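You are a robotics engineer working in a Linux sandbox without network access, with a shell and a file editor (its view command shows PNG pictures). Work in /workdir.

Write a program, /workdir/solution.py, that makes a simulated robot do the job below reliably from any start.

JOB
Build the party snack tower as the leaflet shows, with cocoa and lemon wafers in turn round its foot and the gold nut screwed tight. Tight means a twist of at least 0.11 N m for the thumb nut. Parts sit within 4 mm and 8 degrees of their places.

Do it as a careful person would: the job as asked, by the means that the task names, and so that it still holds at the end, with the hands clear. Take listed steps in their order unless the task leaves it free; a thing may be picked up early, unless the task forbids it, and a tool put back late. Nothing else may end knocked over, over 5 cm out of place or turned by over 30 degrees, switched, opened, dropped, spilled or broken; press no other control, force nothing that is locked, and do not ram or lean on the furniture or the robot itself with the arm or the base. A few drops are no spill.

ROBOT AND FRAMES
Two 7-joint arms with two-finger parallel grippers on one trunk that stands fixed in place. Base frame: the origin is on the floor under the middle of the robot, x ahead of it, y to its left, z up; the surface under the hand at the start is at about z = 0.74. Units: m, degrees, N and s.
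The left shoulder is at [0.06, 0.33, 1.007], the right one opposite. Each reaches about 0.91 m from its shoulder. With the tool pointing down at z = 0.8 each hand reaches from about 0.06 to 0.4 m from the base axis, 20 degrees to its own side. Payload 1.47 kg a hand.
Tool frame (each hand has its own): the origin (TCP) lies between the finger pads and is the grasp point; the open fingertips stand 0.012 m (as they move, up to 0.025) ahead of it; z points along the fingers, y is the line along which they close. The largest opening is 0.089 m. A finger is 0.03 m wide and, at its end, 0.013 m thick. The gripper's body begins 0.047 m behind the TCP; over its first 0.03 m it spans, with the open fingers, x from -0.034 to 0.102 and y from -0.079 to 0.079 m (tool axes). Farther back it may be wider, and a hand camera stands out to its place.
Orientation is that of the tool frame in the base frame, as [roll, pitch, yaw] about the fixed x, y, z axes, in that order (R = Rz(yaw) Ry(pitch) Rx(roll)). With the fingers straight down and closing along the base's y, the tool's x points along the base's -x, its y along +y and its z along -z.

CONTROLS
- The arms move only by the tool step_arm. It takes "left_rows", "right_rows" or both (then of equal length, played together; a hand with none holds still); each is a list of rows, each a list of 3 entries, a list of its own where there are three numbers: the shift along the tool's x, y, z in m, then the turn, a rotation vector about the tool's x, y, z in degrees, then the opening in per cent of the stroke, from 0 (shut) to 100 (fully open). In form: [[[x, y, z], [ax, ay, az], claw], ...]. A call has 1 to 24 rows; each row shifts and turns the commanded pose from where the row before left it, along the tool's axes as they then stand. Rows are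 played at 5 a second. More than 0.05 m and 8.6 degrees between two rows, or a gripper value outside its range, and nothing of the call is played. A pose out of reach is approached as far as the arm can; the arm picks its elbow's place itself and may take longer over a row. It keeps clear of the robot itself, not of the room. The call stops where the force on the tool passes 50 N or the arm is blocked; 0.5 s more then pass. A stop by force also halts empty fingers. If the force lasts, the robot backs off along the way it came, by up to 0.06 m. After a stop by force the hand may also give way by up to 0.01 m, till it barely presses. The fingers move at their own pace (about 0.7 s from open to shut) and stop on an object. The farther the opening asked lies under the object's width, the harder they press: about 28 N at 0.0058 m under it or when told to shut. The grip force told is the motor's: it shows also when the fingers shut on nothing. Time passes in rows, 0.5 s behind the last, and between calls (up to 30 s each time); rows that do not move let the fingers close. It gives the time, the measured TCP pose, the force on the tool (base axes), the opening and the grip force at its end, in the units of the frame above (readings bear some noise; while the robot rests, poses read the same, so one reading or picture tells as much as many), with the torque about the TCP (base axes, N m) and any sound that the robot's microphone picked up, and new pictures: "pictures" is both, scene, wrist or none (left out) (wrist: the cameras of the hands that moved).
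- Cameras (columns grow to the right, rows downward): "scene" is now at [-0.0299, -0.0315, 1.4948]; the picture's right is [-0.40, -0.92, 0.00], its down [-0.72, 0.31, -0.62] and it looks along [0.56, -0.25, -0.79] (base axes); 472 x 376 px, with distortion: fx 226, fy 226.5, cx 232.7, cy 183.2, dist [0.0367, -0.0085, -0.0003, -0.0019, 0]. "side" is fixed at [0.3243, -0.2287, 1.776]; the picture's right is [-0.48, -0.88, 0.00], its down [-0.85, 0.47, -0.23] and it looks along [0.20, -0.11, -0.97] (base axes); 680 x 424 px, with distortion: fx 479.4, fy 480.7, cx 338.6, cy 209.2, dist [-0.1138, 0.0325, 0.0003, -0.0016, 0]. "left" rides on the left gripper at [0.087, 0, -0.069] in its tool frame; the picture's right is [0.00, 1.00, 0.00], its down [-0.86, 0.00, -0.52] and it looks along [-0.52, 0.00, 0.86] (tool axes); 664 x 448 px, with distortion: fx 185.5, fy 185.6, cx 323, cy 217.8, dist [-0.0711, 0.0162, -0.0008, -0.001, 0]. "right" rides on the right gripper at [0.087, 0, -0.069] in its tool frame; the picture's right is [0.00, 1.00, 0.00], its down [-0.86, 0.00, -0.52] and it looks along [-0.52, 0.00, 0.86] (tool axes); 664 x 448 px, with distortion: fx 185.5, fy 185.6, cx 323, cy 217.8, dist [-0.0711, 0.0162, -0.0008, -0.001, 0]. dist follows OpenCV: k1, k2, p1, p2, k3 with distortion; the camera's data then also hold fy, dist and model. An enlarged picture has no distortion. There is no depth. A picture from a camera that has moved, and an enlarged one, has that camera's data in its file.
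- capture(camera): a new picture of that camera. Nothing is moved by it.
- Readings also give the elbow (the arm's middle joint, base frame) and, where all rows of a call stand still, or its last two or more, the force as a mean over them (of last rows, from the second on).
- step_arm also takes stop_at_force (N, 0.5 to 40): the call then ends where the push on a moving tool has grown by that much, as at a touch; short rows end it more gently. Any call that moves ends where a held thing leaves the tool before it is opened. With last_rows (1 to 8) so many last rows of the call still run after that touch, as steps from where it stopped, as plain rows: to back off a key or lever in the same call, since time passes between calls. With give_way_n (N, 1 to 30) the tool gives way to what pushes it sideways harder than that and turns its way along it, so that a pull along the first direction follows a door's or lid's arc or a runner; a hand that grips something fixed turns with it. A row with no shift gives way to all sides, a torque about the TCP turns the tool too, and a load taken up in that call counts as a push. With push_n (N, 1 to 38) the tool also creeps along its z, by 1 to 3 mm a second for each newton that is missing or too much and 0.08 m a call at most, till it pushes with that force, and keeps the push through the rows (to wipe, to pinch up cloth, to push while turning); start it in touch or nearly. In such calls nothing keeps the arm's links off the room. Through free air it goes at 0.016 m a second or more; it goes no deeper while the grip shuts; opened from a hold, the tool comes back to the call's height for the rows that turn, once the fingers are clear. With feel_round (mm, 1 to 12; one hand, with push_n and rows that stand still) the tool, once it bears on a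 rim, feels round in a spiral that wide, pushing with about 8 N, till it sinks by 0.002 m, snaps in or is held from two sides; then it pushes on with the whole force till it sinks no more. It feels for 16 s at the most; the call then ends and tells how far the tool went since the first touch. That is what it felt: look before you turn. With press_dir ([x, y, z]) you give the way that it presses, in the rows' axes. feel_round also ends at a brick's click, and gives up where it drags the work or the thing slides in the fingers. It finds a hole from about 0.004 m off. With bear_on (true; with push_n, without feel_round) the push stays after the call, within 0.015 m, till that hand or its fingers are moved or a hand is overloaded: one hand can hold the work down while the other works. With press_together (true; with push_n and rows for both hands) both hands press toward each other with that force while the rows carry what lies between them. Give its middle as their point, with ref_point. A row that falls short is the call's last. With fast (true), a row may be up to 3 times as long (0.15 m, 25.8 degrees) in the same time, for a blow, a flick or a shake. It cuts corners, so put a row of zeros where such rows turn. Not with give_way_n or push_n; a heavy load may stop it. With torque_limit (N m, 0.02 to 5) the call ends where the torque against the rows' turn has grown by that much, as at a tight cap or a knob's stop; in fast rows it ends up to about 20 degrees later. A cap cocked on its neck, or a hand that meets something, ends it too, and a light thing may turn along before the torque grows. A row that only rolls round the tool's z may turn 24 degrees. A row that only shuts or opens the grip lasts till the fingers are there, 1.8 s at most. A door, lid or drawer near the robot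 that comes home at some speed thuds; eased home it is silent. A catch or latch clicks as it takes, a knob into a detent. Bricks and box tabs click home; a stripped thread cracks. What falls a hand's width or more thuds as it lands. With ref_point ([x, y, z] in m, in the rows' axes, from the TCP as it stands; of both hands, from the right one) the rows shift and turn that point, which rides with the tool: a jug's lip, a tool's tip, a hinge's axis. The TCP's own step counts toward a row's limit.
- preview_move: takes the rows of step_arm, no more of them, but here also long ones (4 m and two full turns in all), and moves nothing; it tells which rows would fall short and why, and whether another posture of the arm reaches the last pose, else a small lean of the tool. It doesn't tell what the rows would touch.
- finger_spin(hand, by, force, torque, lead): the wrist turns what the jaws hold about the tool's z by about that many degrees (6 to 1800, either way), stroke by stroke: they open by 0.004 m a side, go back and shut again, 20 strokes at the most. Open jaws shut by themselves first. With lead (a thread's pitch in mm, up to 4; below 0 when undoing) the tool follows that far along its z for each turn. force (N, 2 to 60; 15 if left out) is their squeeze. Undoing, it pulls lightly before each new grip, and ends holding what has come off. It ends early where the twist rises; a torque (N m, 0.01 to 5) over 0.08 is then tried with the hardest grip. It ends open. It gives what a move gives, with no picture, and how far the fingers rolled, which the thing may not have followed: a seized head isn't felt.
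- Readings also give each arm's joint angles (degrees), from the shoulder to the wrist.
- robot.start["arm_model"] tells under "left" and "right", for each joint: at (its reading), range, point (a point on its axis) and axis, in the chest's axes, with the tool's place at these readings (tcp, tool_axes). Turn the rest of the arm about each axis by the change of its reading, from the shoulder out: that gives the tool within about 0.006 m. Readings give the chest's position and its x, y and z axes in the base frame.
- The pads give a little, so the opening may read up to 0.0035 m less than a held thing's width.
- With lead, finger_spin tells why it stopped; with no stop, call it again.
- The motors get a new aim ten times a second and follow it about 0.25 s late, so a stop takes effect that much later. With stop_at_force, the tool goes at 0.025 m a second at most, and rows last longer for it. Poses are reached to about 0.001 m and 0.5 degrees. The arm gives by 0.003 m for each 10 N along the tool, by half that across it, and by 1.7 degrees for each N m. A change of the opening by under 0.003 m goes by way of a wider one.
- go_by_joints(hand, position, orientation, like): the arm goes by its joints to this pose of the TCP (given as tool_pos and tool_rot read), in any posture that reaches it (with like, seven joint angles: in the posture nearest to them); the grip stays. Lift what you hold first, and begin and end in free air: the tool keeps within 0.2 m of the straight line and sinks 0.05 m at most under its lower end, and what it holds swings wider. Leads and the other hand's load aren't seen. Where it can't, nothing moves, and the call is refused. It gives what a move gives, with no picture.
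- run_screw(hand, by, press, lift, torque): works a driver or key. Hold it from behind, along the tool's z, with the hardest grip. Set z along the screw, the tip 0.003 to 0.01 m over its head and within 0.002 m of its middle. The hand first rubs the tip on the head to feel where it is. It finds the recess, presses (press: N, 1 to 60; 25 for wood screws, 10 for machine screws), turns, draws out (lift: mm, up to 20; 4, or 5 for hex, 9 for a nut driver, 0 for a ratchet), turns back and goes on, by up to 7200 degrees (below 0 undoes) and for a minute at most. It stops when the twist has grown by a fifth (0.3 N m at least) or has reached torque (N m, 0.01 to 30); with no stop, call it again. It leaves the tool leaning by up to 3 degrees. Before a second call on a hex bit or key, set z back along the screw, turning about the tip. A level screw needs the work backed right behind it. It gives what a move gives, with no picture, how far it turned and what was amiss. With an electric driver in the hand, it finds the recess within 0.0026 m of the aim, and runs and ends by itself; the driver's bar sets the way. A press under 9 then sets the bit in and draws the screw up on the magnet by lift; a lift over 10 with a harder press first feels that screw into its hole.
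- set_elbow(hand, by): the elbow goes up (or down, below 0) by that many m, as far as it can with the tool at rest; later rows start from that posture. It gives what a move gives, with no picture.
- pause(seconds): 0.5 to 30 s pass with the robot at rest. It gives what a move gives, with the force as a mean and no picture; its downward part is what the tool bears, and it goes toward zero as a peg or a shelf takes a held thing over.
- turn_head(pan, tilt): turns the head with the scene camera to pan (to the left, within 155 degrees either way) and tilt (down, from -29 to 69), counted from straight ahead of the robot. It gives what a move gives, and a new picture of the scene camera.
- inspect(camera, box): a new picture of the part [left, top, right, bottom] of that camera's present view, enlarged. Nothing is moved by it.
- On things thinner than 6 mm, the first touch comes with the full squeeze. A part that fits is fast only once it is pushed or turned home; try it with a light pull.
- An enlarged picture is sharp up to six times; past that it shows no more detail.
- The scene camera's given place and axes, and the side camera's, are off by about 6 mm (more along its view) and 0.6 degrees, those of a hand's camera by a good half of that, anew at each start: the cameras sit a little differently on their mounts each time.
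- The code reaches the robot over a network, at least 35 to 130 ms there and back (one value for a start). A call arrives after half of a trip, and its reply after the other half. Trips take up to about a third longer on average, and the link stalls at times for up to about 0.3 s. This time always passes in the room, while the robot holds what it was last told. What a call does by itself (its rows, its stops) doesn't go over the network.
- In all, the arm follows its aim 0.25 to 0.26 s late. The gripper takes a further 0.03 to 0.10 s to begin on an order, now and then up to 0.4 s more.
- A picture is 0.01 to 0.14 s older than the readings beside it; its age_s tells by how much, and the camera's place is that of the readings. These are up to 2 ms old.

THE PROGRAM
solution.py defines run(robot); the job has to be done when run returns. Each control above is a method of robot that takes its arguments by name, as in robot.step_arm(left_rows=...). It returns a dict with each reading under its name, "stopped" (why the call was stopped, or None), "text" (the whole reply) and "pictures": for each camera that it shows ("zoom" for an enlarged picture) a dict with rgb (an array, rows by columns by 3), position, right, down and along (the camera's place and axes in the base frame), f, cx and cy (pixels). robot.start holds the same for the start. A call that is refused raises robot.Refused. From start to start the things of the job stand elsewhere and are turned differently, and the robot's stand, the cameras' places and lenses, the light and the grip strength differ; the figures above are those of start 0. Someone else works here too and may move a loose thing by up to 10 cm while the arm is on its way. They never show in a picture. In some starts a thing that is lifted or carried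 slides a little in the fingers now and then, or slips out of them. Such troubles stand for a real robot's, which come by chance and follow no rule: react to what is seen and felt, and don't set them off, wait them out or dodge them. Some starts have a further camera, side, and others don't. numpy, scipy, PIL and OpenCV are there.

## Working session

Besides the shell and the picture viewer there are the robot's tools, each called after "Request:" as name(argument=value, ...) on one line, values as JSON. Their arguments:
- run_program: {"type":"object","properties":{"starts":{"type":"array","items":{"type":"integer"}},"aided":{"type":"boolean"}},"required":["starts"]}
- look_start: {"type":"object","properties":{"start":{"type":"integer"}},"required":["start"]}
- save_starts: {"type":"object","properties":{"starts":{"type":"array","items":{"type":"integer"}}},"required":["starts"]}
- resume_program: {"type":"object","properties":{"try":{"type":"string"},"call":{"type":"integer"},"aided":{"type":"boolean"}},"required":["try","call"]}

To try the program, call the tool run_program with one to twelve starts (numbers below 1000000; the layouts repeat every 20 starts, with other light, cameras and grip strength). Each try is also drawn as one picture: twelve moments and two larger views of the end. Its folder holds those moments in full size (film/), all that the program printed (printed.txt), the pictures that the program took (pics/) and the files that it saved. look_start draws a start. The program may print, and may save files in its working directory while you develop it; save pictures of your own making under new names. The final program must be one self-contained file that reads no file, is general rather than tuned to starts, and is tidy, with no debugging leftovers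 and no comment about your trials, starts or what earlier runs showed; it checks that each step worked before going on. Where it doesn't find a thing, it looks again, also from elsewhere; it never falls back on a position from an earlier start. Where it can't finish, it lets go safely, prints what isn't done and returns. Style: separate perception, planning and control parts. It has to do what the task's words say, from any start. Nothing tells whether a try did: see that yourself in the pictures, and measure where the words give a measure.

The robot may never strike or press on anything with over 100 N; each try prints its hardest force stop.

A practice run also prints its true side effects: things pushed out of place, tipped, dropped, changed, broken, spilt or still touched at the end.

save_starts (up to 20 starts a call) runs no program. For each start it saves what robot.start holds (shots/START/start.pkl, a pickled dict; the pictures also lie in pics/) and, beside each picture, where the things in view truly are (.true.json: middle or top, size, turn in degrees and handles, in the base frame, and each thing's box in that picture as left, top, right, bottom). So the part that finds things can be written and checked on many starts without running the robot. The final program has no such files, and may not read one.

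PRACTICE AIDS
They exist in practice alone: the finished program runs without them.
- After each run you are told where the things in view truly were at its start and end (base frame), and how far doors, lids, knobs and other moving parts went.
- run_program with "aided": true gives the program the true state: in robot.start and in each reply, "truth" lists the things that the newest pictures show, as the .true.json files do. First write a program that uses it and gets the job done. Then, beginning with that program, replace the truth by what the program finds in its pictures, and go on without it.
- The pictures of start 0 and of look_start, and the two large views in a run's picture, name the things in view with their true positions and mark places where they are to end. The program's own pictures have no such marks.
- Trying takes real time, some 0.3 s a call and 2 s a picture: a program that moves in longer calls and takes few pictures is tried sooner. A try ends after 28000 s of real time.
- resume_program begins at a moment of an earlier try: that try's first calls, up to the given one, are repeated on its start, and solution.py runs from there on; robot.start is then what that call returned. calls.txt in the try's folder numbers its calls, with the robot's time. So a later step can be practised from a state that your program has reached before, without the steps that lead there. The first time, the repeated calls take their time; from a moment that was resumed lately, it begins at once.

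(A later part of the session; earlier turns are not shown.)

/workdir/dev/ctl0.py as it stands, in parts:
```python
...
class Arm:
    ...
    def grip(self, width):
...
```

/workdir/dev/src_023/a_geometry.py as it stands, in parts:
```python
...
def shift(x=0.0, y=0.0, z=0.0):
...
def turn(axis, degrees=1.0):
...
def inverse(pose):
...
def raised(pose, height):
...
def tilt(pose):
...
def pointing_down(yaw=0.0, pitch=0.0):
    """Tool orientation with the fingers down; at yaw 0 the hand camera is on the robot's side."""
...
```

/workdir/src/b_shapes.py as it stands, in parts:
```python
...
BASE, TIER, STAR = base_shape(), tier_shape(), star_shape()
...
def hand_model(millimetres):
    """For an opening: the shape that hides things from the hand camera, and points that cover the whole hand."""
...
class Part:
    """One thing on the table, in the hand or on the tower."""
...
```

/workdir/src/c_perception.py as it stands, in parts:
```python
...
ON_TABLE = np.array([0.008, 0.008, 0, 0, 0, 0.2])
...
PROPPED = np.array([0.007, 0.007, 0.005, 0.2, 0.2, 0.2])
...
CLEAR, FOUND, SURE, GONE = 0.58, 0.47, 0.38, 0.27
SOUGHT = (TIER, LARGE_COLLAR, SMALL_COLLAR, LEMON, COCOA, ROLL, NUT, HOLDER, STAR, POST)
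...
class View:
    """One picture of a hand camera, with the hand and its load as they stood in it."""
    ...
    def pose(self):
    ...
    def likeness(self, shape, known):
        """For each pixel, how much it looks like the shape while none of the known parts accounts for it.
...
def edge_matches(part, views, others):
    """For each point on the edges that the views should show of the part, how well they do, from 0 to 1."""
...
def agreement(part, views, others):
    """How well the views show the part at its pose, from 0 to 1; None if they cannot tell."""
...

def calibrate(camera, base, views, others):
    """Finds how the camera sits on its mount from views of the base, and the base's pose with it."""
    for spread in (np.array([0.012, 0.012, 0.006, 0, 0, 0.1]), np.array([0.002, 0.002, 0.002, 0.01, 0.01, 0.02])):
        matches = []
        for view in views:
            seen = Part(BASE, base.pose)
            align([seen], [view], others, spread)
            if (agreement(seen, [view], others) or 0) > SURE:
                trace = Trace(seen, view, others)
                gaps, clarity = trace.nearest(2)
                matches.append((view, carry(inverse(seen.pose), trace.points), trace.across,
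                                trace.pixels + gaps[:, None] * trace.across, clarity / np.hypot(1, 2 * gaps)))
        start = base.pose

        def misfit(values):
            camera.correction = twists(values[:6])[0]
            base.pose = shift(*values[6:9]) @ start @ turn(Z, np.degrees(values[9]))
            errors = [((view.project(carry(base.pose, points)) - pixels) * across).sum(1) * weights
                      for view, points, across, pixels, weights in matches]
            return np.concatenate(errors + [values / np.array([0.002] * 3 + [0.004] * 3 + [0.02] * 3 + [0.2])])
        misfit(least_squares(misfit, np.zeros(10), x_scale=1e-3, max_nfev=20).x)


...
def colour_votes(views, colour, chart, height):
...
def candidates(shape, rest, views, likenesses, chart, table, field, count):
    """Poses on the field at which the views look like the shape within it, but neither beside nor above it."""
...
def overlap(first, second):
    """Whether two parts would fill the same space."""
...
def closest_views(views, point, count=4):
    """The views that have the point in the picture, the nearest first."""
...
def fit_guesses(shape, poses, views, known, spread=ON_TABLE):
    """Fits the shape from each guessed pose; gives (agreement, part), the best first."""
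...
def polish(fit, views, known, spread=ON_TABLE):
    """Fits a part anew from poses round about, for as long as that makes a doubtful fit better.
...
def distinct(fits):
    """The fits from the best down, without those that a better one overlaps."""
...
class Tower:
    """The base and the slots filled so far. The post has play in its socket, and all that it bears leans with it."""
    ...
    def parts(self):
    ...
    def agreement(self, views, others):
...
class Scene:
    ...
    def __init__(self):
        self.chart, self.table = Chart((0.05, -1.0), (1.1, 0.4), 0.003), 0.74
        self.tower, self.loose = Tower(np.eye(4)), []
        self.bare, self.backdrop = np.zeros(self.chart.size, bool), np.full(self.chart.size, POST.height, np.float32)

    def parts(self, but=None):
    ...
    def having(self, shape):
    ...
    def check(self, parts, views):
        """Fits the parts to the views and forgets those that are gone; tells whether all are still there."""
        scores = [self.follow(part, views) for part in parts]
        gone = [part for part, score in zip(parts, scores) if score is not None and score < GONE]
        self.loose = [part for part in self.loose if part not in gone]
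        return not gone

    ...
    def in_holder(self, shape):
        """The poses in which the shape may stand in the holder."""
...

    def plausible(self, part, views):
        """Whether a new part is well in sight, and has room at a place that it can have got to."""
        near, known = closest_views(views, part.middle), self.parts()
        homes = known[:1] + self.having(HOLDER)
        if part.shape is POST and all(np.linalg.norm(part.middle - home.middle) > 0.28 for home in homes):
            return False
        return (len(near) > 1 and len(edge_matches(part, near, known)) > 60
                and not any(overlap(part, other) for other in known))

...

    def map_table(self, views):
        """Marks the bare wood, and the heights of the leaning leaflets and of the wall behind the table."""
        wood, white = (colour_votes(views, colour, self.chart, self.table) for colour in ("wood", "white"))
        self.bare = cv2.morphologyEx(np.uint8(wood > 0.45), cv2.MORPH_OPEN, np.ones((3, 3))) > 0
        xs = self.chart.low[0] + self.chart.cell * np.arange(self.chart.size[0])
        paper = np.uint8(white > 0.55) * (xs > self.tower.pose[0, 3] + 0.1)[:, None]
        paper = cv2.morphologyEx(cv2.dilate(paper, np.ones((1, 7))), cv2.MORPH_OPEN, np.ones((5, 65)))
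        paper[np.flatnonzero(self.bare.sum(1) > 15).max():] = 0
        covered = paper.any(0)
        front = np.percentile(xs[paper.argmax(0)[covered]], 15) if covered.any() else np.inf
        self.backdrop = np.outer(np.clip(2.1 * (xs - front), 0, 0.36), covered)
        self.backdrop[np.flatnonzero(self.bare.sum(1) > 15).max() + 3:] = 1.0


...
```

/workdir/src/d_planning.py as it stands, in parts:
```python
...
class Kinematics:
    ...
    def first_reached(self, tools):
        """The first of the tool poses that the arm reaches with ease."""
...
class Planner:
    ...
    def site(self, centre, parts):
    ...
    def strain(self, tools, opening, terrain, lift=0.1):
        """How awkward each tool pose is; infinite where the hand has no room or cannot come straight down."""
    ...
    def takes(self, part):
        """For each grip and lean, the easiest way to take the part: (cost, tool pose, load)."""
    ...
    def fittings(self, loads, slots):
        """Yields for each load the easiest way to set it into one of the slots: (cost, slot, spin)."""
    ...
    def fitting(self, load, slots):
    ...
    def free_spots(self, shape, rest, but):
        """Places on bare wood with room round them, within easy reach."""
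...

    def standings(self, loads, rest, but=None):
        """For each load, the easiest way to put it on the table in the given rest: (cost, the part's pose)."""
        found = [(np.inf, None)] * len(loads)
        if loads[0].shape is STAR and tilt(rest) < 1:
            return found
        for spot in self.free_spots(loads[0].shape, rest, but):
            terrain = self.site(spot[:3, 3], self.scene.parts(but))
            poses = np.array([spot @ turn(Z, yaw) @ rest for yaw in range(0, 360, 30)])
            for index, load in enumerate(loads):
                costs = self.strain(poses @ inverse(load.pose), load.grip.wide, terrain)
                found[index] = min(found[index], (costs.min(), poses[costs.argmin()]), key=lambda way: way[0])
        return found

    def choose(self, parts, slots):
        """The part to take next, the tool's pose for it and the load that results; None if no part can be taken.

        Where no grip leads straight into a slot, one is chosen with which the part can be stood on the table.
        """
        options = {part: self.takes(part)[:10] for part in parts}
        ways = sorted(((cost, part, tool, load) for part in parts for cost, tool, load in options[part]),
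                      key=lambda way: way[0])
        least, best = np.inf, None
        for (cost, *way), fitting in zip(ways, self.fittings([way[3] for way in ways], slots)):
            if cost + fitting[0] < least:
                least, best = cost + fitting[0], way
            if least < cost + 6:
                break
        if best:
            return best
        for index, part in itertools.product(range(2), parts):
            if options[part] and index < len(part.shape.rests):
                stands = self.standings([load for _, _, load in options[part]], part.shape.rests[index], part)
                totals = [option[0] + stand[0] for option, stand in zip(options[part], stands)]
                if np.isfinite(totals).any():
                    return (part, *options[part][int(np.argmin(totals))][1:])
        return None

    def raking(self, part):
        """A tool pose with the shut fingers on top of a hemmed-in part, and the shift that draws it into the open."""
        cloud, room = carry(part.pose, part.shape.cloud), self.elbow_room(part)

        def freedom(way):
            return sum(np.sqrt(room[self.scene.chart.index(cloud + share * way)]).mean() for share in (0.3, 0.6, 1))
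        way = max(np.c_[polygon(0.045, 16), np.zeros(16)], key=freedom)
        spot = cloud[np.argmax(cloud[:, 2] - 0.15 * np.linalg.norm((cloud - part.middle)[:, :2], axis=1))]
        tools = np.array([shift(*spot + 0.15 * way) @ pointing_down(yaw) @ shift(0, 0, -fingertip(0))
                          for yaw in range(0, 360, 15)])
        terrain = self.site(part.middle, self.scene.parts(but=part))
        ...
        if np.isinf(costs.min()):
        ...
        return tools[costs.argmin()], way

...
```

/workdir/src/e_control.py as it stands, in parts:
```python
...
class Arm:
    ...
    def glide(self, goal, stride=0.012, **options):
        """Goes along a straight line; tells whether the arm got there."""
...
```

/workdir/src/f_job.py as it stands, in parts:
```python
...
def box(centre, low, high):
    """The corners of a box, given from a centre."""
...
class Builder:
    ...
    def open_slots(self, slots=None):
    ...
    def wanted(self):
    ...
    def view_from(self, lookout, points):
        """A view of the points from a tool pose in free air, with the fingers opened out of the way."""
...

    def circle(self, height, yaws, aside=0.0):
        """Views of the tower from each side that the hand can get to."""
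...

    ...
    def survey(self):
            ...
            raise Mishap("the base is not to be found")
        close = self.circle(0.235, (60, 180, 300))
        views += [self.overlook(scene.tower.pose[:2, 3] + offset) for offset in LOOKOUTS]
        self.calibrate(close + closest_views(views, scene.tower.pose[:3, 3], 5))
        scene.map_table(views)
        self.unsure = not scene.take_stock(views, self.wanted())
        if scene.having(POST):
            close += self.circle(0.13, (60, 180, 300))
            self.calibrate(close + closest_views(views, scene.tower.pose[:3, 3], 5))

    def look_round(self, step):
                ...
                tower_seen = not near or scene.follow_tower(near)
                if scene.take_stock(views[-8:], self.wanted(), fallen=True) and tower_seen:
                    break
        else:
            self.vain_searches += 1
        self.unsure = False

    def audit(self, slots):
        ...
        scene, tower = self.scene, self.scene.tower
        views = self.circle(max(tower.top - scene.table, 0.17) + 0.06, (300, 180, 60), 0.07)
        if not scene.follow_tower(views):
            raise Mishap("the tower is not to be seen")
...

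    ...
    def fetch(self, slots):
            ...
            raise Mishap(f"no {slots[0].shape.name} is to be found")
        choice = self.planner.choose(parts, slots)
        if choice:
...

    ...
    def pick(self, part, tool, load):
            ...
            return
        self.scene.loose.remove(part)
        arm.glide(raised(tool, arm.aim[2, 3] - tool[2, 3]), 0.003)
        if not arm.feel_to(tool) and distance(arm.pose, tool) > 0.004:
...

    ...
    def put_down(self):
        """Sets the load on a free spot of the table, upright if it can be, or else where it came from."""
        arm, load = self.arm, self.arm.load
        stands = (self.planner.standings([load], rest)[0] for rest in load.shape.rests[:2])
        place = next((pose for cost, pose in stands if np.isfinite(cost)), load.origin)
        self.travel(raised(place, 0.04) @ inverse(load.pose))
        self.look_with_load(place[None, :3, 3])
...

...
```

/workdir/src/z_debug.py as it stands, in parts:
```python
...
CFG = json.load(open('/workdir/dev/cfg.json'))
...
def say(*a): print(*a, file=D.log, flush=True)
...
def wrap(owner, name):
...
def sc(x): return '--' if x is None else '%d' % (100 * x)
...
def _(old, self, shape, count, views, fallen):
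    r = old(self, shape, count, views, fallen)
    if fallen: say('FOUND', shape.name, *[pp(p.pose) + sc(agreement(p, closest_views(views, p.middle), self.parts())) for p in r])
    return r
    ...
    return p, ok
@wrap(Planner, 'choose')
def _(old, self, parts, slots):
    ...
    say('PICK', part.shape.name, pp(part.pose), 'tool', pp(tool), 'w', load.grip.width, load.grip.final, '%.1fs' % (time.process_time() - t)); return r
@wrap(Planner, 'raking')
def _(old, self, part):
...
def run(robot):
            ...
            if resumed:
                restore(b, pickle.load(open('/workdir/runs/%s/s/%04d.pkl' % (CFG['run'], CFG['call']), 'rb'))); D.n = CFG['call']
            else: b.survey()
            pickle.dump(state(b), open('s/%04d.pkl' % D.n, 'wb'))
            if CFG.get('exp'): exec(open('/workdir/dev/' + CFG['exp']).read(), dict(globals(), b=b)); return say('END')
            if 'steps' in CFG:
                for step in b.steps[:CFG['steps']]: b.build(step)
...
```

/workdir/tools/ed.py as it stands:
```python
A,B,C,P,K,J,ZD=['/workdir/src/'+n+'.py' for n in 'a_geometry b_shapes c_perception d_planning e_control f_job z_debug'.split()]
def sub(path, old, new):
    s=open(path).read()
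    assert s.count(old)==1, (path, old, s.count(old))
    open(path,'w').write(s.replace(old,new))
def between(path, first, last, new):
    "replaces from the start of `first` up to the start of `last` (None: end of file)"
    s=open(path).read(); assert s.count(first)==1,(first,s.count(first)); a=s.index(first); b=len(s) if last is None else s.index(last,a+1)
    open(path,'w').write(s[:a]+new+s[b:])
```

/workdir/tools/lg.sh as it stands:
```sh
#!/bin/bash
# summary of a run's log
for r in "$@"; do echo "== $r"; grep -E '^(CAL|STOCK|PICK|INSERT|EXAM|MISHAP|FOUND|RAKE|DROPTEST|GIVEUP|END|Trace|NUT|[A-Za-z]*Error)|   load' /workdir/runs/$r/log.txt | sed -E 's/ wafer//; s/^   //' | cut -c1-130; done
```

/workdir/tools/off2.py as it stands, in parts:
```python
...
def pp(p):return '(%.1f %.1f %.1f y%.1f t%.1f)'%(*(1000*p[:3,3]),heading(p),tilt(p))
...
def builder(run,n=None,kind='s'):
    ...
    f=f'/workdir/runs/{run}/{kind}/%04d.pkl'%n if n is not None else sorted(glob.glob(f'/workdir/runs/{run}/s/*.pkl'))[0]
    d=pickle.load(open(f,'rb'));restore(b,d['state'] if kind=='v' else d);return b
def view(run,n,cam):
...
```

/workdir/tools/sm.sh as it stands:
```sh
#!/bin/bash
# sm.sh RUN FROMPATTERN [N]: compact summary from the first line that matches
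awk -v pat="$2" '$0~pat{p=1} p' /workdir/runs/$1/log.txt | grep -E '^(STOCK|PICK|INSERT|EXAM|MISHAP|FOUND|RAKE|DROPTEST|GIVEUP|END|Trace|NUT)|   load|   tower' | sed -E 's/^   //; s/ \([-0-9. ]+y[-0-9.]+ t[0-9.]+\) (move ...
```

```bash
cd /workdir/tools; export OMP_NUM_THREADS=1; python3 - <<'E'
from ed import *
between(C,'    def plausible(','    def map_table(','''    def plausible(self, score, part, views):
        """Whether a new part is well in sight and has room; one that is not upright must not have shown at first."""
        near, known = closest_views(views, part.middle), self.parts()
        if len(near) < 2 or len(edge_matches(part, near, known)) < 60 or any(overlap(part, other) for other in known):
            return False
        before = agreement(part, closest_views(self.first_views, part.middle), []) or 0
        return tilt(part.pose) < 5 or before < 0.7 * score

    def seek(self, shape, count, views, fallen):
        """Fits of new parts of the shape: standing, or if they may have fallen, also lying or propped up."""
        known, fits, seats = self.parts(), [], self.in_holder(shape)
        likenesses = [view.likeness(shape, known) for view in views]
        field = (self.backdrop < 0.04) & np.logical_or.accumulate(self.bare.sum(1) > 15)[:, None]
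        standing = 0 if seats else 1
        stages = [(shape.rests[:standing], seats, ON_TABLE, 1.0), (shape.rests[standing:], [], ON_TABLE, 1.0),
                  (shape.tumbles, [], PROPPED, 0.92)]
        for rests, places, spread, belief in stages if fallen else stages[:1]:
            poses = places + [pose for rest in rests for pose in
                              candidates(shape, rest, views, likenesses, self.chart, self.table, field, count + 4)]
            guesses = [fit for fit in fit_guesses(shape, poses, views, known, spread) if self.plausible(*fit, views)]
            for guess in distinct(guesses)[:count + 2]:
                score, part = polish(guess, views, known, spread)
                if belief * score > FOUND and self.plausible(score, part, views):
                    fits = distinct(fits + [(belief * score, part)])[:count]
                if sum(score > CLEAR for score, _ in fits) == count:
                    return fits
        return fits

    def missing(self, wanted):
        return [shape for shape in SOUGHT if len(self.having(shape)) < wanted.count(shape)]

    def take_stock(self, views, wanted, fallen=False):
        """Checks the known parts and seeks the missing ones of the wanted shapes; gives the doubtful finds."""
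        self.check(list(self.loose), views)
        doubtful = []
        for shape in self.missing(wanted):
            fits = self.seek(shape, wanted.count(shape) - len(self.having(shape)), views, fallen)
            self.loose += [part for _, part in fits]
            doubtful += [part for score, part in fits if score < CLEAR or 0.01 < tilt(part.pose) % 90 < 89.99]
        return doubtful

    def forget(self, parts):
        self.loose = [part for part in self.loose if part not in parts]

''')
sub(C,'''        self.loose = [part for part in self.loose if part not in gone]
        return not gone''','''        self.forget(gone)
        return not gone''')
sub(C,'''        self.tower, self.loose = Tower(np.eye(4)), []''','''        self.tower, self.loose, self.first_views = Tower(np.eye(4)), [], []''')
sub(C,'''        wood, white = (colour_votes(''','''        self.first_views = views
        wood, white = (colour_votes(''')
between(P,'    def standings(','    def raking(','''    def standings(self, loads, rest, but=None):
        """For each load, the ways to put it on the table in the given rest, the easiest first: (cost, its pose)."""
        found = [[] for _ in loads]
        if loads[0].shape is STAR and tilt(rest) < 1:
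            return found
        for spot in self.free_spots(loads[0].shape, rest, but):
            terrain = self.site(spot[:3, 3], self.scene.parts(but))
            poses = np.array([spot @ turn(Z, yaw) @ rest for yaw in range(0, 360, 30)])
            for ways, load in zip(found, loads):
                costs = self.strain(poses @ inverse(load.pose), load.grip.wide, terrain)
                ways += [(cost, pose) for cost, pose in zip(costs, poses) if np.isfinite(cost)]
        return [sorted(ways, key=lambda way: way[0]) for ways in found]

    def lay_by(self, load, slots):
        """Where to put a load down: if possible so that it can go from there straight into one of the slots."""
        poses = [pose for rest in load.shape.rests for _, pose in self.standings([load], rest)[0][:24]]
        handy = (pose for pose in poses if self.direct({Part(load.shape, pose): None}, slots))
        return next(handy, poses[0] if poses else load.origin)

    def direct(self, parts, slots):
        """The easiest way to take one of the parts and set it into a slot: (part, tool pose, load), or None."""
        ways = sorted(((cost, part, tool, load) for part in parts for cost, tool, load in self.takes(part)[:10]),
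                      key=lambda way: way[0])
        least, best = np.inf, None
        for (cost, *way), fitting in zip(ways, self.fittings([way[3] for way in ways], slots)):
            if cost + fitting[0] < least:
                least, best = cost + fitting[0], way
            if least < cost + 6:
                break
        return best

    def indirect(self, parts):
        """The easiest way to take one of the parts and put it elsewhere, upright if it can be, or None."""
        for index, part in itertools.product(range(3), parts):
            options = self.takes(part)[:10] if index < len(part.shape.rests) else []
            if options:
                stands = self.standings([load for _, _, load in options], part.shape.rests[index], part)
                totals = [option[0] + ways[0][0] if ways else np.inf for option, ways in zip(options, stands)]
                if np.isfinite(totals).any():
                    return (part, *options[int(np.argmin(totals))][1:])
        return None

''')
sub(P,'self.direct({Part(load.shape, pose): None}, slots)','self.direct([Part(load.shape, pose)], slots)')
sub(J,'choice = self.planner.choose(parts, slots)','choice = self.planner.direct(parts, slots) or self.planner.indirect(parts)')
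sub(J,'''        """Sets the load on a free spot of the table, upright if it can be, or else where it came from."""
        arm, load = self.arm, self.arm.load
        stands = (self.planner.standings([load], rest)[0] for rest in load.shape.rests[:2])
        place = next((pose for cost, pose in stands if np.isfinite(cost)), load.origin)
''','''        """Sets the load on a free spot of the table."""
        arm, load = self.arm, self.arm.load
        place = self.planner.lay_by(load, [slot for slot in self.open_slots() if slot.shape is load.shape])
''')
between(J,'    def circle(','    def calibrate(','''    def circle(self, spot, height, aside=0.0, top=0.1):
        """Views of a spot of the table, up to the top, from each side that the hand can get to at the height."""
        centre, views = np.r_[spot[:2], self.scene.table], []
        points = box(centre, (-0.1, -0.1, 0), (0.1, 0.1, top))
        for yaw in (60, 180, 300) if self.arm.aim[1, 0] > 0 else (300, 180, 60):
            lookout = shift(*centre + height * Z) @ pointing_down(yaw) @ shift(aside)
            with contextlib.suppress(Mishap):
                views.append(self.view_from(self.arm.kinematics.first_reached([lookout]), points))
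        return views

''')
sub(J,'''        close = self.circle(0.235, (60, 180, 300))
''','''        close = self.circle(scene.tower.pose[:3, 3], 0.235, top=BASE.height)
''')
sub(J,'''        self.unsure = not scene.take_stock(views, self.wanted())
''','''        scene.take_stock(views, self.wanted())
        self.unsure = bool(scene.missing(self.wanted()))
''')
sub(J,'''            close += self.circle(0.13, (60, 180, 300))
''','''            close += self.circle(scene.tower.pose[:3, 3], 0.13, top=BASE.height)
''')
sub(J,'''                if scene.take_stock(views[-8:], self.wanted(), fallen=True) and tower_seen:
                    break
        else:
            self.vain_searches += 1
        self.unsure = False
''','''                if self.find_missing(views[-8:]) and tower_seen:
                    break
        else:
            self.vain_searches += 1
        self.unsure = False

    def find_missing(self, views):
        """Seeks what is missing in the views, and looks closer at doubtful finds; tells whether all is found."""
        scene = self.scene
        doubtful = scene.take_stock(views, self.wanted(), fallen=True)
        if doubtful:
            views = views + [view for part in doubtful for view in self.circle(part.middle, 0.22, 0.03)]
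            scene.forget(doubtful)
            scene.take_stock(views, self.wanted(), fallen=True)
        return not scene.missing(self.wanted())
''')
sub(J,'''        views = self.circle(max(tower.top - scene.table, 0.17) + 0.06, (300, 180, 60), 0.07)
''','''        top = tower.top - scene.table
        views = self.circle(tower.pose[:3, 3], max(top, 0.17) + 0.06, 0.07, top)
''')
sub(J,'''        self.scene.loose.remove(part)
        arm.glide(raised(tool, arm.aim''','''        self.scene.forget([part])
        arm.glide(raised(tool, arm.aim''')
sub(J,'''        self.scene.loose.remove(part)
        self.unsure = True''','''        self.scene.forget([part])
        self.unsure = True''')
# debug
sub(ZD,'''*[pp(p.pose) + sc(agreement(p, closest_views(views, p.middle), self.parts())) for p in r])''','''*[pp(p.pose) + sc(x) for x, p in r], len(views))''')
between(ZD,"@wrap(Planner, 'choose')","@wrap(Planner, 'raking')",'''@wrap(Builder, 'pick')
def _(old, self, part, tool, load):
    say('PICK', part.shape.name, pp(part.pose), 'tool', pp(tool), 'w', load.grip.width, load.grip.final); return old(self, part, tool, load)
@wrap(Planner, 'lay_by')
def _(old, self, load, slots):
    t = time.process_time(); r = old(self, load, slots); say('LAY', pp(r), '%.0fs' % (time.process_time() - t)); return r
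''')
sub(ZD,'''D.n = CFG['call']
''','''D.n = CFG['call']
                for f in sorted(os.listdir('/workdir/runs/%s/v' % CFG['run']))[:12]:
                    d = pickle.load(open('/workdir/runs/%s/v/%s' % (CFG['run'], f), 'rb'))
                    b.scene.first_views.append(View(dict(d['pic'], rgb=cv2.imdecode(d['png'], 1)), b.arm.camera, Part(hand_model(round(1000 * d['opening']))[0], d['tool'])))
''')
E
sed -i 's/FOUND|RAKE/FOUND|LAY|RAKE/' sm.sh lg.sh
sed -i "s/restore(b,d\['state'\] if kind=='v' else d);return b/restore(b,d['state'] if kind=='v' else d);b.scene.first_views=[view(run,k,b.arm.camera) for k in numbers(run)[:12]];return b/" off2.py
python3 t33.py 023_start22:56:2 023_start23:56:2 023_start24:80:2 024_start22:58:2 | grep -v '^{'; awk 'length>120{print FILENAME": "FNR": "length}' ../src/[a-f]*.py; grep -n "fittings(self" -A14 ../src/d_planning.py | head -5
```

```text
    post 6 [27, 27, 25] (639.9 -388.1 743.0 y-93.1 t0.0) 0s
    post 10 [52, 49, 28, 19, 18, 18] (689.0 -563.5 749.9 y173.7 t90.0) 1s
023_start22:56:2 [] 19s
  NEW post (707.5 -395.1 749.9 y173.8 t90.0) [698.1 -481.4 749.9] 0.7884231789915137
    post 6 [30, 29, 29] (596.6 -387.7 744.0 y-96.3 t0.0) 0s
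    post 10 [50, 49, 37, 32, 29, 24] (387.3 138.4 751.3 y90.1 t90.0) 1s
    post 45 [48, 47, 46, 45, 44, 41] (398.3 135.0 753.6 y90.2 t89.8) 3s
023_start23:56:2 [] 84s
    post 6 [28, 26, 25] (591.3 -435.8 744.2 y-53.2 t0.0) 0s
    post 10 [48, 46, 45, 36, 22, 21] (653.5 -337.6 751.7 y-3.0 t90.0) 1s
023_start24:80:2 [] 16s
  NEW post (647.4 -457.5 751.7 y-2.9 t90.0) [651.7 -370.9 751.7] 0.6897640953664821
    post 6 [29, 26, 22] (640.2 -387.7 743.0 y-93.2 t0.0) 0s
    post 10 [39, 38, 29, 24, 20, 18] (465.1 140.9 749.8 y89.9 t90.0) 0s
    post 45 [47, 36, 35, 35, 34, 33] (390.4 -358.3 742.3 y-97.3 t33.4) 3s
024_start22:58:2 [<off2.Part object at 0x7f908dd727b0>] 66s
  NEW post (646.2 -329.7 755.6 y-119.2 t55.8) [716.9 -342.3 804.3] 0.5323140686017044
209:    def fittings(self, loads, slots):
210-        """Yields for each load the easiest way to set it into one of the slots: (cost, slot, spin)."""
211-        tower = self.scene.tower
212-        terrain = self.site(tower.pose[:3, 3], self.scene.loose if slots[0].shape in COLLARS else self.scene.parts())
213-        for load in loads:
```

```bash
cd /workdir && ls && wc -l src/*.py && cat dev/cfg.json && cat src/d_planning.py
```

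```text
dev
pics
runs
shots
solution.py
src
start0
tools
view
   108 src/a_geometry.py
   259 src/b_shapes.py
   596 src/c_perception.py
   326 src/d_planning.py
   138 src/e_control.py
   414 src/f_job.py
   157 src/z_debug.py
  1998 total
{"drop": {"post": 1}, "steps": 1}


# ======================================================================================================
# Planning
# ======================================================================================================

class Mishap(Exception):
    """A step did not go as planned."""


class Kinematics:
    """Forward and inverse kinematics of one arm, with the elbow kept upright."""
    WRIST = 0.247
    LOW, HIGH = np.array([[-140, -105, -90, 16, -120, 8, -173], [140, 105, 90, 178, 120, 160, 173]])

    def __init__(self, start, side):
        model = start["arm_model"][side]
        chest = shift(*start["chest position"])
        chest[:3, :3] = np.array(start["chest axes"]).T
        self.readings = np.radians(model["at"])
        self.points = carry(chest, np.array(model["point"]))
        self.axes = unit(np.array(model["axis"]) @ chest[:3, :3].T)
        self.tool = chest @ pose_of(model["tcp"], np.array(model["tool_axes"]).T)
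        self.shoulder = self.points[0]

    def forward(self, joints):
        """Tool poses, and each joint's point and axis, for rows of joint angles in radians."""
        pose, points, axes = np.tile(np.eye(4), (len(joints), 1, 1)), [], []
        for point, axis, angles in zip(self.points, self.axes, (joints - self.readings).T[..., None, None]):
            points.append(pose[:, :3, :3] @ point + pose[:, :3, 3])
            axes.append(pose[:, :3, :3] @ axis)
            cross, link = np.cross(np.eye(3), axis), np.tile(np.eye(4), (len(joints), 1, 1))
            link[:, :3, :3] += np.sin(angles) * cross + (1 - np.cos(angles)) * (cross @ cross)
            link[:, :3, 3] = point - link[:, :3, :3] @ point
            pose = pose @ link
        return pose @ self.tool, np.stack(points, 1), np.stack(axes, 1)

    def solve(self, tools):
        """Joint angles for a stack of tool poses, and by how many degrees each stays inside the easy range."""
        goal, along, free = tools[:, :3, 3], tools[:, :3, 2], [0, 1, 3, 4, 5]
        wrist = goal - self.WRIST * along - self.shoulder
        joints = np.tile(np.radians([0.0, 10, 0, 90, 0, 70, 0]), (len(tools), 1))
        joints[:, 0] = np.arctan2(wrist[:, 1], wrist[:, 0]) * np.sign(self.axes[0, 2])
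        for _ in range(18):
            pose, points, axes = self.forward(joints)
            error = np.c_[goal - pose[:, :3, 3], 0.3 * (along - pose[:, :3, 2])]
            slopes = np.concatenate([np.cross(axes[:, free], pose[:, None, :3, 3] - points[:, free]),
                                     0.3 * np.cross(axes[:, free], pose[:, None, :3, 2])], 2)
            step = np.linalg.solve(slopes @ slopes.swapaxes(1, 2) + 1e-4 * np.eye(5), slopes @ error[..., None])[..., 0]
            joints[:, free] += step / np.maximum(1, np.abs(step).max(1, keepdims=True) / 0.35)
        have, want = pose[:, :3, 0], tools[:, :3, 0]
        joints[:, 6] = np.arctan2((np.cross(have, want) * axes[:, 6]).sum(1), (have * want).sum(1))
        margin = np.minimum(np.degrees(joints) - self.LOW, self.HIGH - np.degrees(joints)).min(1)
        return joints, np.where(np.linalg.norm(error, axis=1) < 0.001, margin, -90.0)

    def first_reached(self, tools):
        """The first of the tool poses that the arm reaches with ease."""
        tools = np.array(tools)
        reached = np.flatnonzero(self.solve(tools)[1] > 1)
        if not len(reached):
            raise Mishap("a place is out of reach")
        return tools[reached[0]]


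class Terrain:
    """The heights of all that stands on the table, widened by each of a row of safety margins.

    What is clear of it at one pose is clear all the way straight up from there.
    """

    def __init__(self, scene, parts, chart, widenings, ground):
        backdrop = scene.backdrop[scene.chart.index(chart.low + chart.cell * np.indices(chart.size).transpose(1, 2, 0))]
        heights = np.where(backdrop > 0, scene.table + backdrop, ground).astype(np.float32)
        for part in parts:
            points = carry(part.pose, part.shape.cloud)
            points = points[np.argsort(points[:, 2])]
            cells = chart.index(points)
            heights[cells] = np.maximum(heights[cells], points[:, 2])
        self.chart, self.layers = chart, {}
        for count in range(1, max(widenings) + 1):
            pattern = cv2.MORPH_RECT if count % 2 else cv2.MORPH_CROSS
            heights = cv2.dilate(heights, cv2.getStructuringElement(pattern, (3, 3)))
            if count in widenings:
                self.layers[count * chart.cell] = heights + count * chart.cell

    def clearance(self, poses, points):
        """For each pose, the widest margin that the points keep."""
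        world = carry(poses.astype(np.float32), points.astype(np.float32))
        cells, result = self.chart.index(world), np.zeros(len(poses))
        for margin, heights in self.layers.items():
            result[(world[..., 2] > heights[cells]).all(1)] = margin
        return result


class Grip:
    """A way to take a part.

    The fingers close across `width`, and reach `lead` past the point about which the hand leans. They stay above
    `floor` in the part's frame and `skim` above the table. A grip that is not `final` only serves to put the part
    somewhere handier.
    """

    def __init__(self, width, point, yaw=0, leans=(0, 15, 30, 45, 60, 90), lead=0.01, floor=-1.0, skim=0.002,
                 final=True, cost=0):
        self.width, self.floor, self.skim, self.final, self.cost = width, floor, skim, final, cost
        self.wide, self.loose = width + 0.013, max(width + 0.007 * (width > 0.005), 0.006)
        self.tools = np.array([shift(*point) @ pointing_down(yaw, lean) @ shift(0, 0, lead - fingertip(width))
                               for lean in sorted({*leans, *(-lean for lean in leans)})])


def collar_grips(collar, lean):
    point = (0, collar.corners[:, 1].max() - 0.001, collar.height - 0.008)
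    return [Grip(0.002, point, yaw, leans, lead=0, final=leans == (lean,))
            for yaw in (0, 180) for leans in ((lean,), (15 - 15 * (lean > 0), 35))]


LYING = (30, 45, 60, 90)
WAFER_GRIPS = [Grip(0.04, (0, 0.008, 0.08), 90), Grip(0.04, (0, -0.008, 0.08), 90),
               Grip(0.02, (0, 0, 0.08), final=False), Grip(0.04, (0, 0, 0.045), 90, (90,), final=False),
               Grip(0.02, (0, 0, 0.045), 0, (90,), final=False)]
GRIPS = {
    POST: [Grip(0.024, (0, 0, 0.1185)), Grip(0.0277, (0, 0, 0.115), 90, LYING, cost=10),
           Grip(0.0277, (0, 0, 0.075), 90, LYING, cost=20), Grip(0.0277, (0, 0, 0.03), 90, (90,), final=False)],
    COCOA: WAFER_GRIPS,
    LEMON: WAFER_GRIPS,
    LARGE_COLLAR: collar_grips(LARGE_COLLAR, 19),
    TIER: [Grip(0.032, (0, 0, 0.0187), yaw, (0, 12), lead=0, floor=0.0187) for yaw in (0, 30)],
    NUT: [Grip(0.03, (0, 0, 0.025), leans=(0,), lead=0.008),
          Grip(0.03, (0, 0, 0.025), leans=(20, 45, 60, 90, 135), lead=0.008, final=False)],
    ROLL: [Grip(0.02, (0, 0, 0.059)), Grip(0.02, (0, 0, 0.03), leans=(90,), final=False)],
    SMALL_COLLAR: collar_grips(SMALL_COLLAR, 0),
    STAR: [Grip(0.008, (0, 0, 0.065)), Grip(0.008, (0, 0, 0.021), 90, (35, 45, 55, 90), lead=0, skim=-0.001, cost=10)],
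}


class Load(Part):
    """A part in the fingers: its pose in the tool's frame, where it came from, and the tries made to fit it."""

    def __init__(self, part, tool, grip):
        super().__init__(part.shape, inverse(tool) @ part.pose)
        self.origin, self.grip, self.tries = part.pose, grip, 0


def hand_points(opening, load=None):
    skin = hand_model(round(1000 * opening))[1]
    return skin if load is None else np.r_[skin, carry(load.pose, load.shape.edges[:, :3])]


def finger_bearing(load):
    """In which direction from a held collar's middle the ends of the fingers are."""
    finger = inverse(load.pose) @ [0, 0, fingertip(0) - 0.012, 1]
    return np.degrees(np.arctan2(finger[1], finger[0]))


def slot_spins(slot, load):
    """Turns of the part about its axis that are as good as the slot's own pose."""
    if slot.shape in COLLARS:
        return BASE.spins() @ turn(Z, -finger_bearing(load))
    return BASE.spins() if slot.shape is STAR else slot.shape.spins()


class Planner:
    """Chooses grips, places and ways through the air for one arm."""

    def __init__(self, kinematics, scene):
        self.kinematics, self.scene, self.failed = kinematics, scene, []

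    def site(self, centre, parts):
        chart = Chart(centre[:2] - 0.3, centre[:2] + 0.3, 0.0015)
        near = [part for part in parts if np.linalg.norm(part.middle - centre) < 0.45]
        return Terrain(self.scene, near, chart, (1, 2, 3, 5, 8, 13), 0.0)

    def strain(self, tools, opening, terrain, lift=0.1):
        """How awkward each tool pose is; infinite where the hand has no room or cannot come straight down."""
        costs = np.full(len(tools), np.inf)
        level = np.flatnonzero((tilt(tools) > 117) & (np.abs(tools[:, 2, 1]) < 0.4))
        if len(level):
            tools = tools[level]
            column = np.concatenate([raised(tools, height) for height in (0, lift, lift + 0.07)])
            margins = self.kinematics.solve(column)[1].reshape(3, -1)
            ease, room = margins[:2].min(0), terrain.clearance(tools, hand_points(opening))
            cost = (0.04 / np.maximum(room, 1e-4) + 0.4 * np.maximum(0, 15 - ease) + 4 * (margins[2] < 2)
                    + (180 - tilt(tools)) / 8)
            for pose in self.failed:
                cost += 25 * (np.abs((tools - pose) * [1, 1, 1, 10]).max((1, 2)) < 0.15)
            costs[level] = np.where((room > 0) & (ease > 3), cost, np.inf)
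        return costs

    def has_room(self, part, tool, opening):
        terrain = self.site(part.middle, self.scene.parts(but=part))
        return np.isfinite(self.strain(tool[None], opening, terrain)[0])

    def takes(self, part):
        """For each grip and lean, the easiest way to take the part: (cost, tool pose, load)."""
        terrain, options = self.site(part.middle, self.scene.parts(but=part)), []
        for grip in GRIPS[part.shape]:
            tools = (part.pose @ part.shape.spins() @ grip.tools[:, None]).reshape(-1, 4, 4)
            tips = np.array([[x, y, fingertip(grip.width)] for x in (-0.015, 0.015) for y in (-0.02, 0.02)])
            floor = max(self.scene.table + grip.skim, part.pose[2, 3] + grip.floor)
            rises = np.maximum(0, floor - carry(tools, tips)[..., 2].min(1))
            tools[:, 2, 3] += rises
            costs = self.strain(tools, grip.wide, terrain) + grip.cost + np.where(rises > 0.019, np.inf, 200 * rises)
            for cost, row in zip(costs.reshape(len(grip.tools), -1), tools.reshape(len(grip.tools), -1, 4, 4)):
                if np.isfinite(cost.min()):
                    tool = row[cost.argmin()]
                    options.append((cost.min(), tool, Load(part, tool, grip)))
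        return sorted(options, key=lambda option: option[0])

    def fittings(self, loads, slots):
        """Yields for each load the easiest way to set it into one of the slots: (cost, slot, spin)."""
        tower = self.scene.tower
        terrain = self.site(tower.pose[:3, 3], self.scene.loose if slots[0].shape in COLLARS else self.scene.parts())
        for load in loads:
            ways = [(slot, spin) for slot in slots if slot.shape is load.shape for spin in slot_spins(slot, load)]
            if not (ways and load.grip.final):
                yield np.inf, None, None
                continue
            tools = np.array([raised(tower.place_of(slot), slot.short) @ spin @ inverse(load.pose)
                              for slot, spin in ways])
            costs = self.strain(tools, load.grip.loose, terrain, ways[0][0].over + 0.04)
            yield costs.min(), *ways[costs.argmin()]

    def fitting(self, load, slots):
        return next(self.fittings([load], slots))

    def elbow_room(self, but):
        """For each cell of the table, how far it is from anything but bare wood and the given part."""
        chart, free = self.scene.chart, np.uint8(self.scene.bare)
        if but is not None:
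            free[chart.index(carry(but.pose, but.shape.cloud))] = 1
        for part in self.scene.parts(but):
            free[chart.index(carry(part.pose, part.shape.cloud))] = 0
        return cv2.distanceTransform(free * (self.scene.backdrop == 0), cv2.DIST_L2, 5) * chart.cell

    def free_spots(self, shape, rest, but):
        """Places on bare wood with room round them, within easy reach."""
        chart = self.scene.chart
        room = self.elbow_room(but) - np.linalg.norm(carry(rest, shape.corners)[:, :2], axis=1).max()
        places = chart.low + chart.cell * np.indices(chart.size).transpose(1, 2, 0)
        reach = np.linalg.norm(places - self.kinematics.shoulder[:2], axis=-1)
        score = np.where(room > 0.015, 1 + 4 * np.minimum(room, 0.07) - np.abs(reach - 0.5), 0).astype(np.float32)
        return [shift(*chart.place(*cell), self.scene.table) for cell in peaks(score, 4)]

    def standings(self, loads, rest, but=None):
        """For each load, the ways to put it on the table in the given rest, the easiest first: (cost, its pose)."""
        found = [[] for _ in loads]
        if loads[0].shape is STAR and tilt(rest) < 1:
            return found
        for spot in self.free_spots(loads[0].shape, rest, but):
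            terrain = self.site(spot[:3, 3], self.scene.parts(but))
            poses = np.array([spot @ turn(Z, yaw) @ rest for yaw in range(0, 360, 30)])
            for ways, load in zip(found, loads):
                costs = self.strain(poses @ inverse(load.pose), load.grip.wide, terrain)
                ways += [(cost, pose) for cost, pose in zip(costs, poses) if np.isfinite(cost)]
        return [sorted(ways, key=lambda way: way[0]) for ways in found]

    def lay_by(self, load, slots):
        """Where to put a load down: if possible so that it can go from there straight into one of the slots."""
        poses = [pose for rest in load.shape.rests for _, pose in self.standings([load], rest)[0][:24]]
        handy = (pose for pose in poses if self.direct([Part(load.shape, pose)], slots))
        return next(handy, poses[0] if poses else load.origin)

    def direct(self, parts, slots):
        """The easiest way to take one of the parts and set it into a slot: (part, tool pose, load), or None."""
        ways = sorted(((cost, part, tool, load) for part in parts for cost, tool, load in self.takes(part)[:10]),
                      key=lambda way: way[0])
        least, best = np.inf, None
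        for (cost, *way), fitting in zip(ways, self.fittings([way[3] for way in ways], slots)):
            if cost + fitting[0] < least:
                least, best = cost + fitting[0], way
            if least < cost + 6:
                break
        return best

    def indirect(self, parts):
        """The easiest way to take one of the parts and put it elsewhere, upright if it can be, or None."""
        for index, part in itertools.product(range(3), parts):
            options = self.takes(part)[:10] if index < len(part.shape.rests) else []
            if options:
                stands = self.standings([load for _, _, load in options], part.shape.rests[index], part)
                totals = [option[0] + ways[0][0] if ways else np.inf for option, ways in zip(options, stands)]
                if np.isfinite(totals).any():
                    return (part, *options[int(np.argmin(totals))][1:])
        return None

    def raking(self, part):
        """A tool pose with the shut fingers on top of a hemmed-in part, and the shift that draws it into the open."""
        cloud, room = carry(part.pose, part.shape.cloud), self.elbow_room(part)

        def freedom(way):
            return sum(np.sqrt(room[self.scene.chart.index(cloud + share * way)]).mean() for share in (0.3, 0.6, 1))
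        way = max(np.c_[polygon(0.045, 16), np.zeros(16)], key=freedom)
        spot = cloud[np.argmax(cloud[:, 2] - 0.15 * np.linalg.norm((cloud - part.middle)[:, :2], axis=1))]
        tools = np.array([shift(*spot + 0.15 * way) @ pointing_down(yaw) @ shift(0, 0, -fingertip(0))
                          for yaw in range(0, 360, 15)])
        terrain = self.site(part.middle, self.scene.parts(but=part))
        costs = self.strain(tools, 0, terrain) + self.strain(shift(*way) @ tools, 0, terrain)
        if np.isinf(costs.min()):
            raise Mishap(f"there is no way to take the {part.shape.name}")
        return tools[costs.argmin()], way

    def route(self, start, goal, points):
        """Poses that lead up from the start, across by the joints, and to a place straight above the goal."""
        scene, lifts = self.scene, np.array([0, 0.025, 0.05, 0.08, 0.11, 0.15, 0.19, 0.24, 0.3])
        chart = Chart(scene.chart.low, scene.chart.place(*scene.chart.size), 0.005)
        terrain = Terrain(scene, scene.parts(), chart, (1, 2, 5), scene.table)

        def stops(poses, costs):
            joints, margins = self.kinematics.solve(np.array(poses))
            return [stop for stop, margin in zip(zip(costs, poses, joints), margins) if margin > -3]

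        def room(first, second):
            count = 4 + int(np.degrees(np.abs(second - first) * [3, 3, 3, 3, 2, 2, 1]).max() / 8)
            return terrain.clearance(self.kinematics.forward(np.linspace(first, second, count))[0], points).min()

        ups, downs = (stops([raised(pose, lift) for lift in lifts], lifts) for pose in (start, goal))
        middle = (start[:3, 3] + goal[:3, 3] + self.kinematics.shoulder) / 3 + 0.1 * X
        via = shift(*middle[:2], scene.table + 0.3) @ pointing_down(180, 10)
        vias = stops([via, raised(via, 0.12)], (0.4, 0.5))
        routes = [(up, down) for up in ups for down in downs] + list(itertools.product(ups, vias, downs))
        legs = functools.cache(lambda first, second: room(np.array(first), np.array(second)))
        for margin in (0.02, 0.009, 0.004):
            for way in sorted(routes, key=lambda way: sum(stop[0] for stop in way)):
                if all(legs(tuple(a[2]), tuple(b[2])) > margin for a, b in zip(way, way[1:])):
                    return [stop[1] for stop in way]
        raise Mishap("there is no clear way through the air")
```

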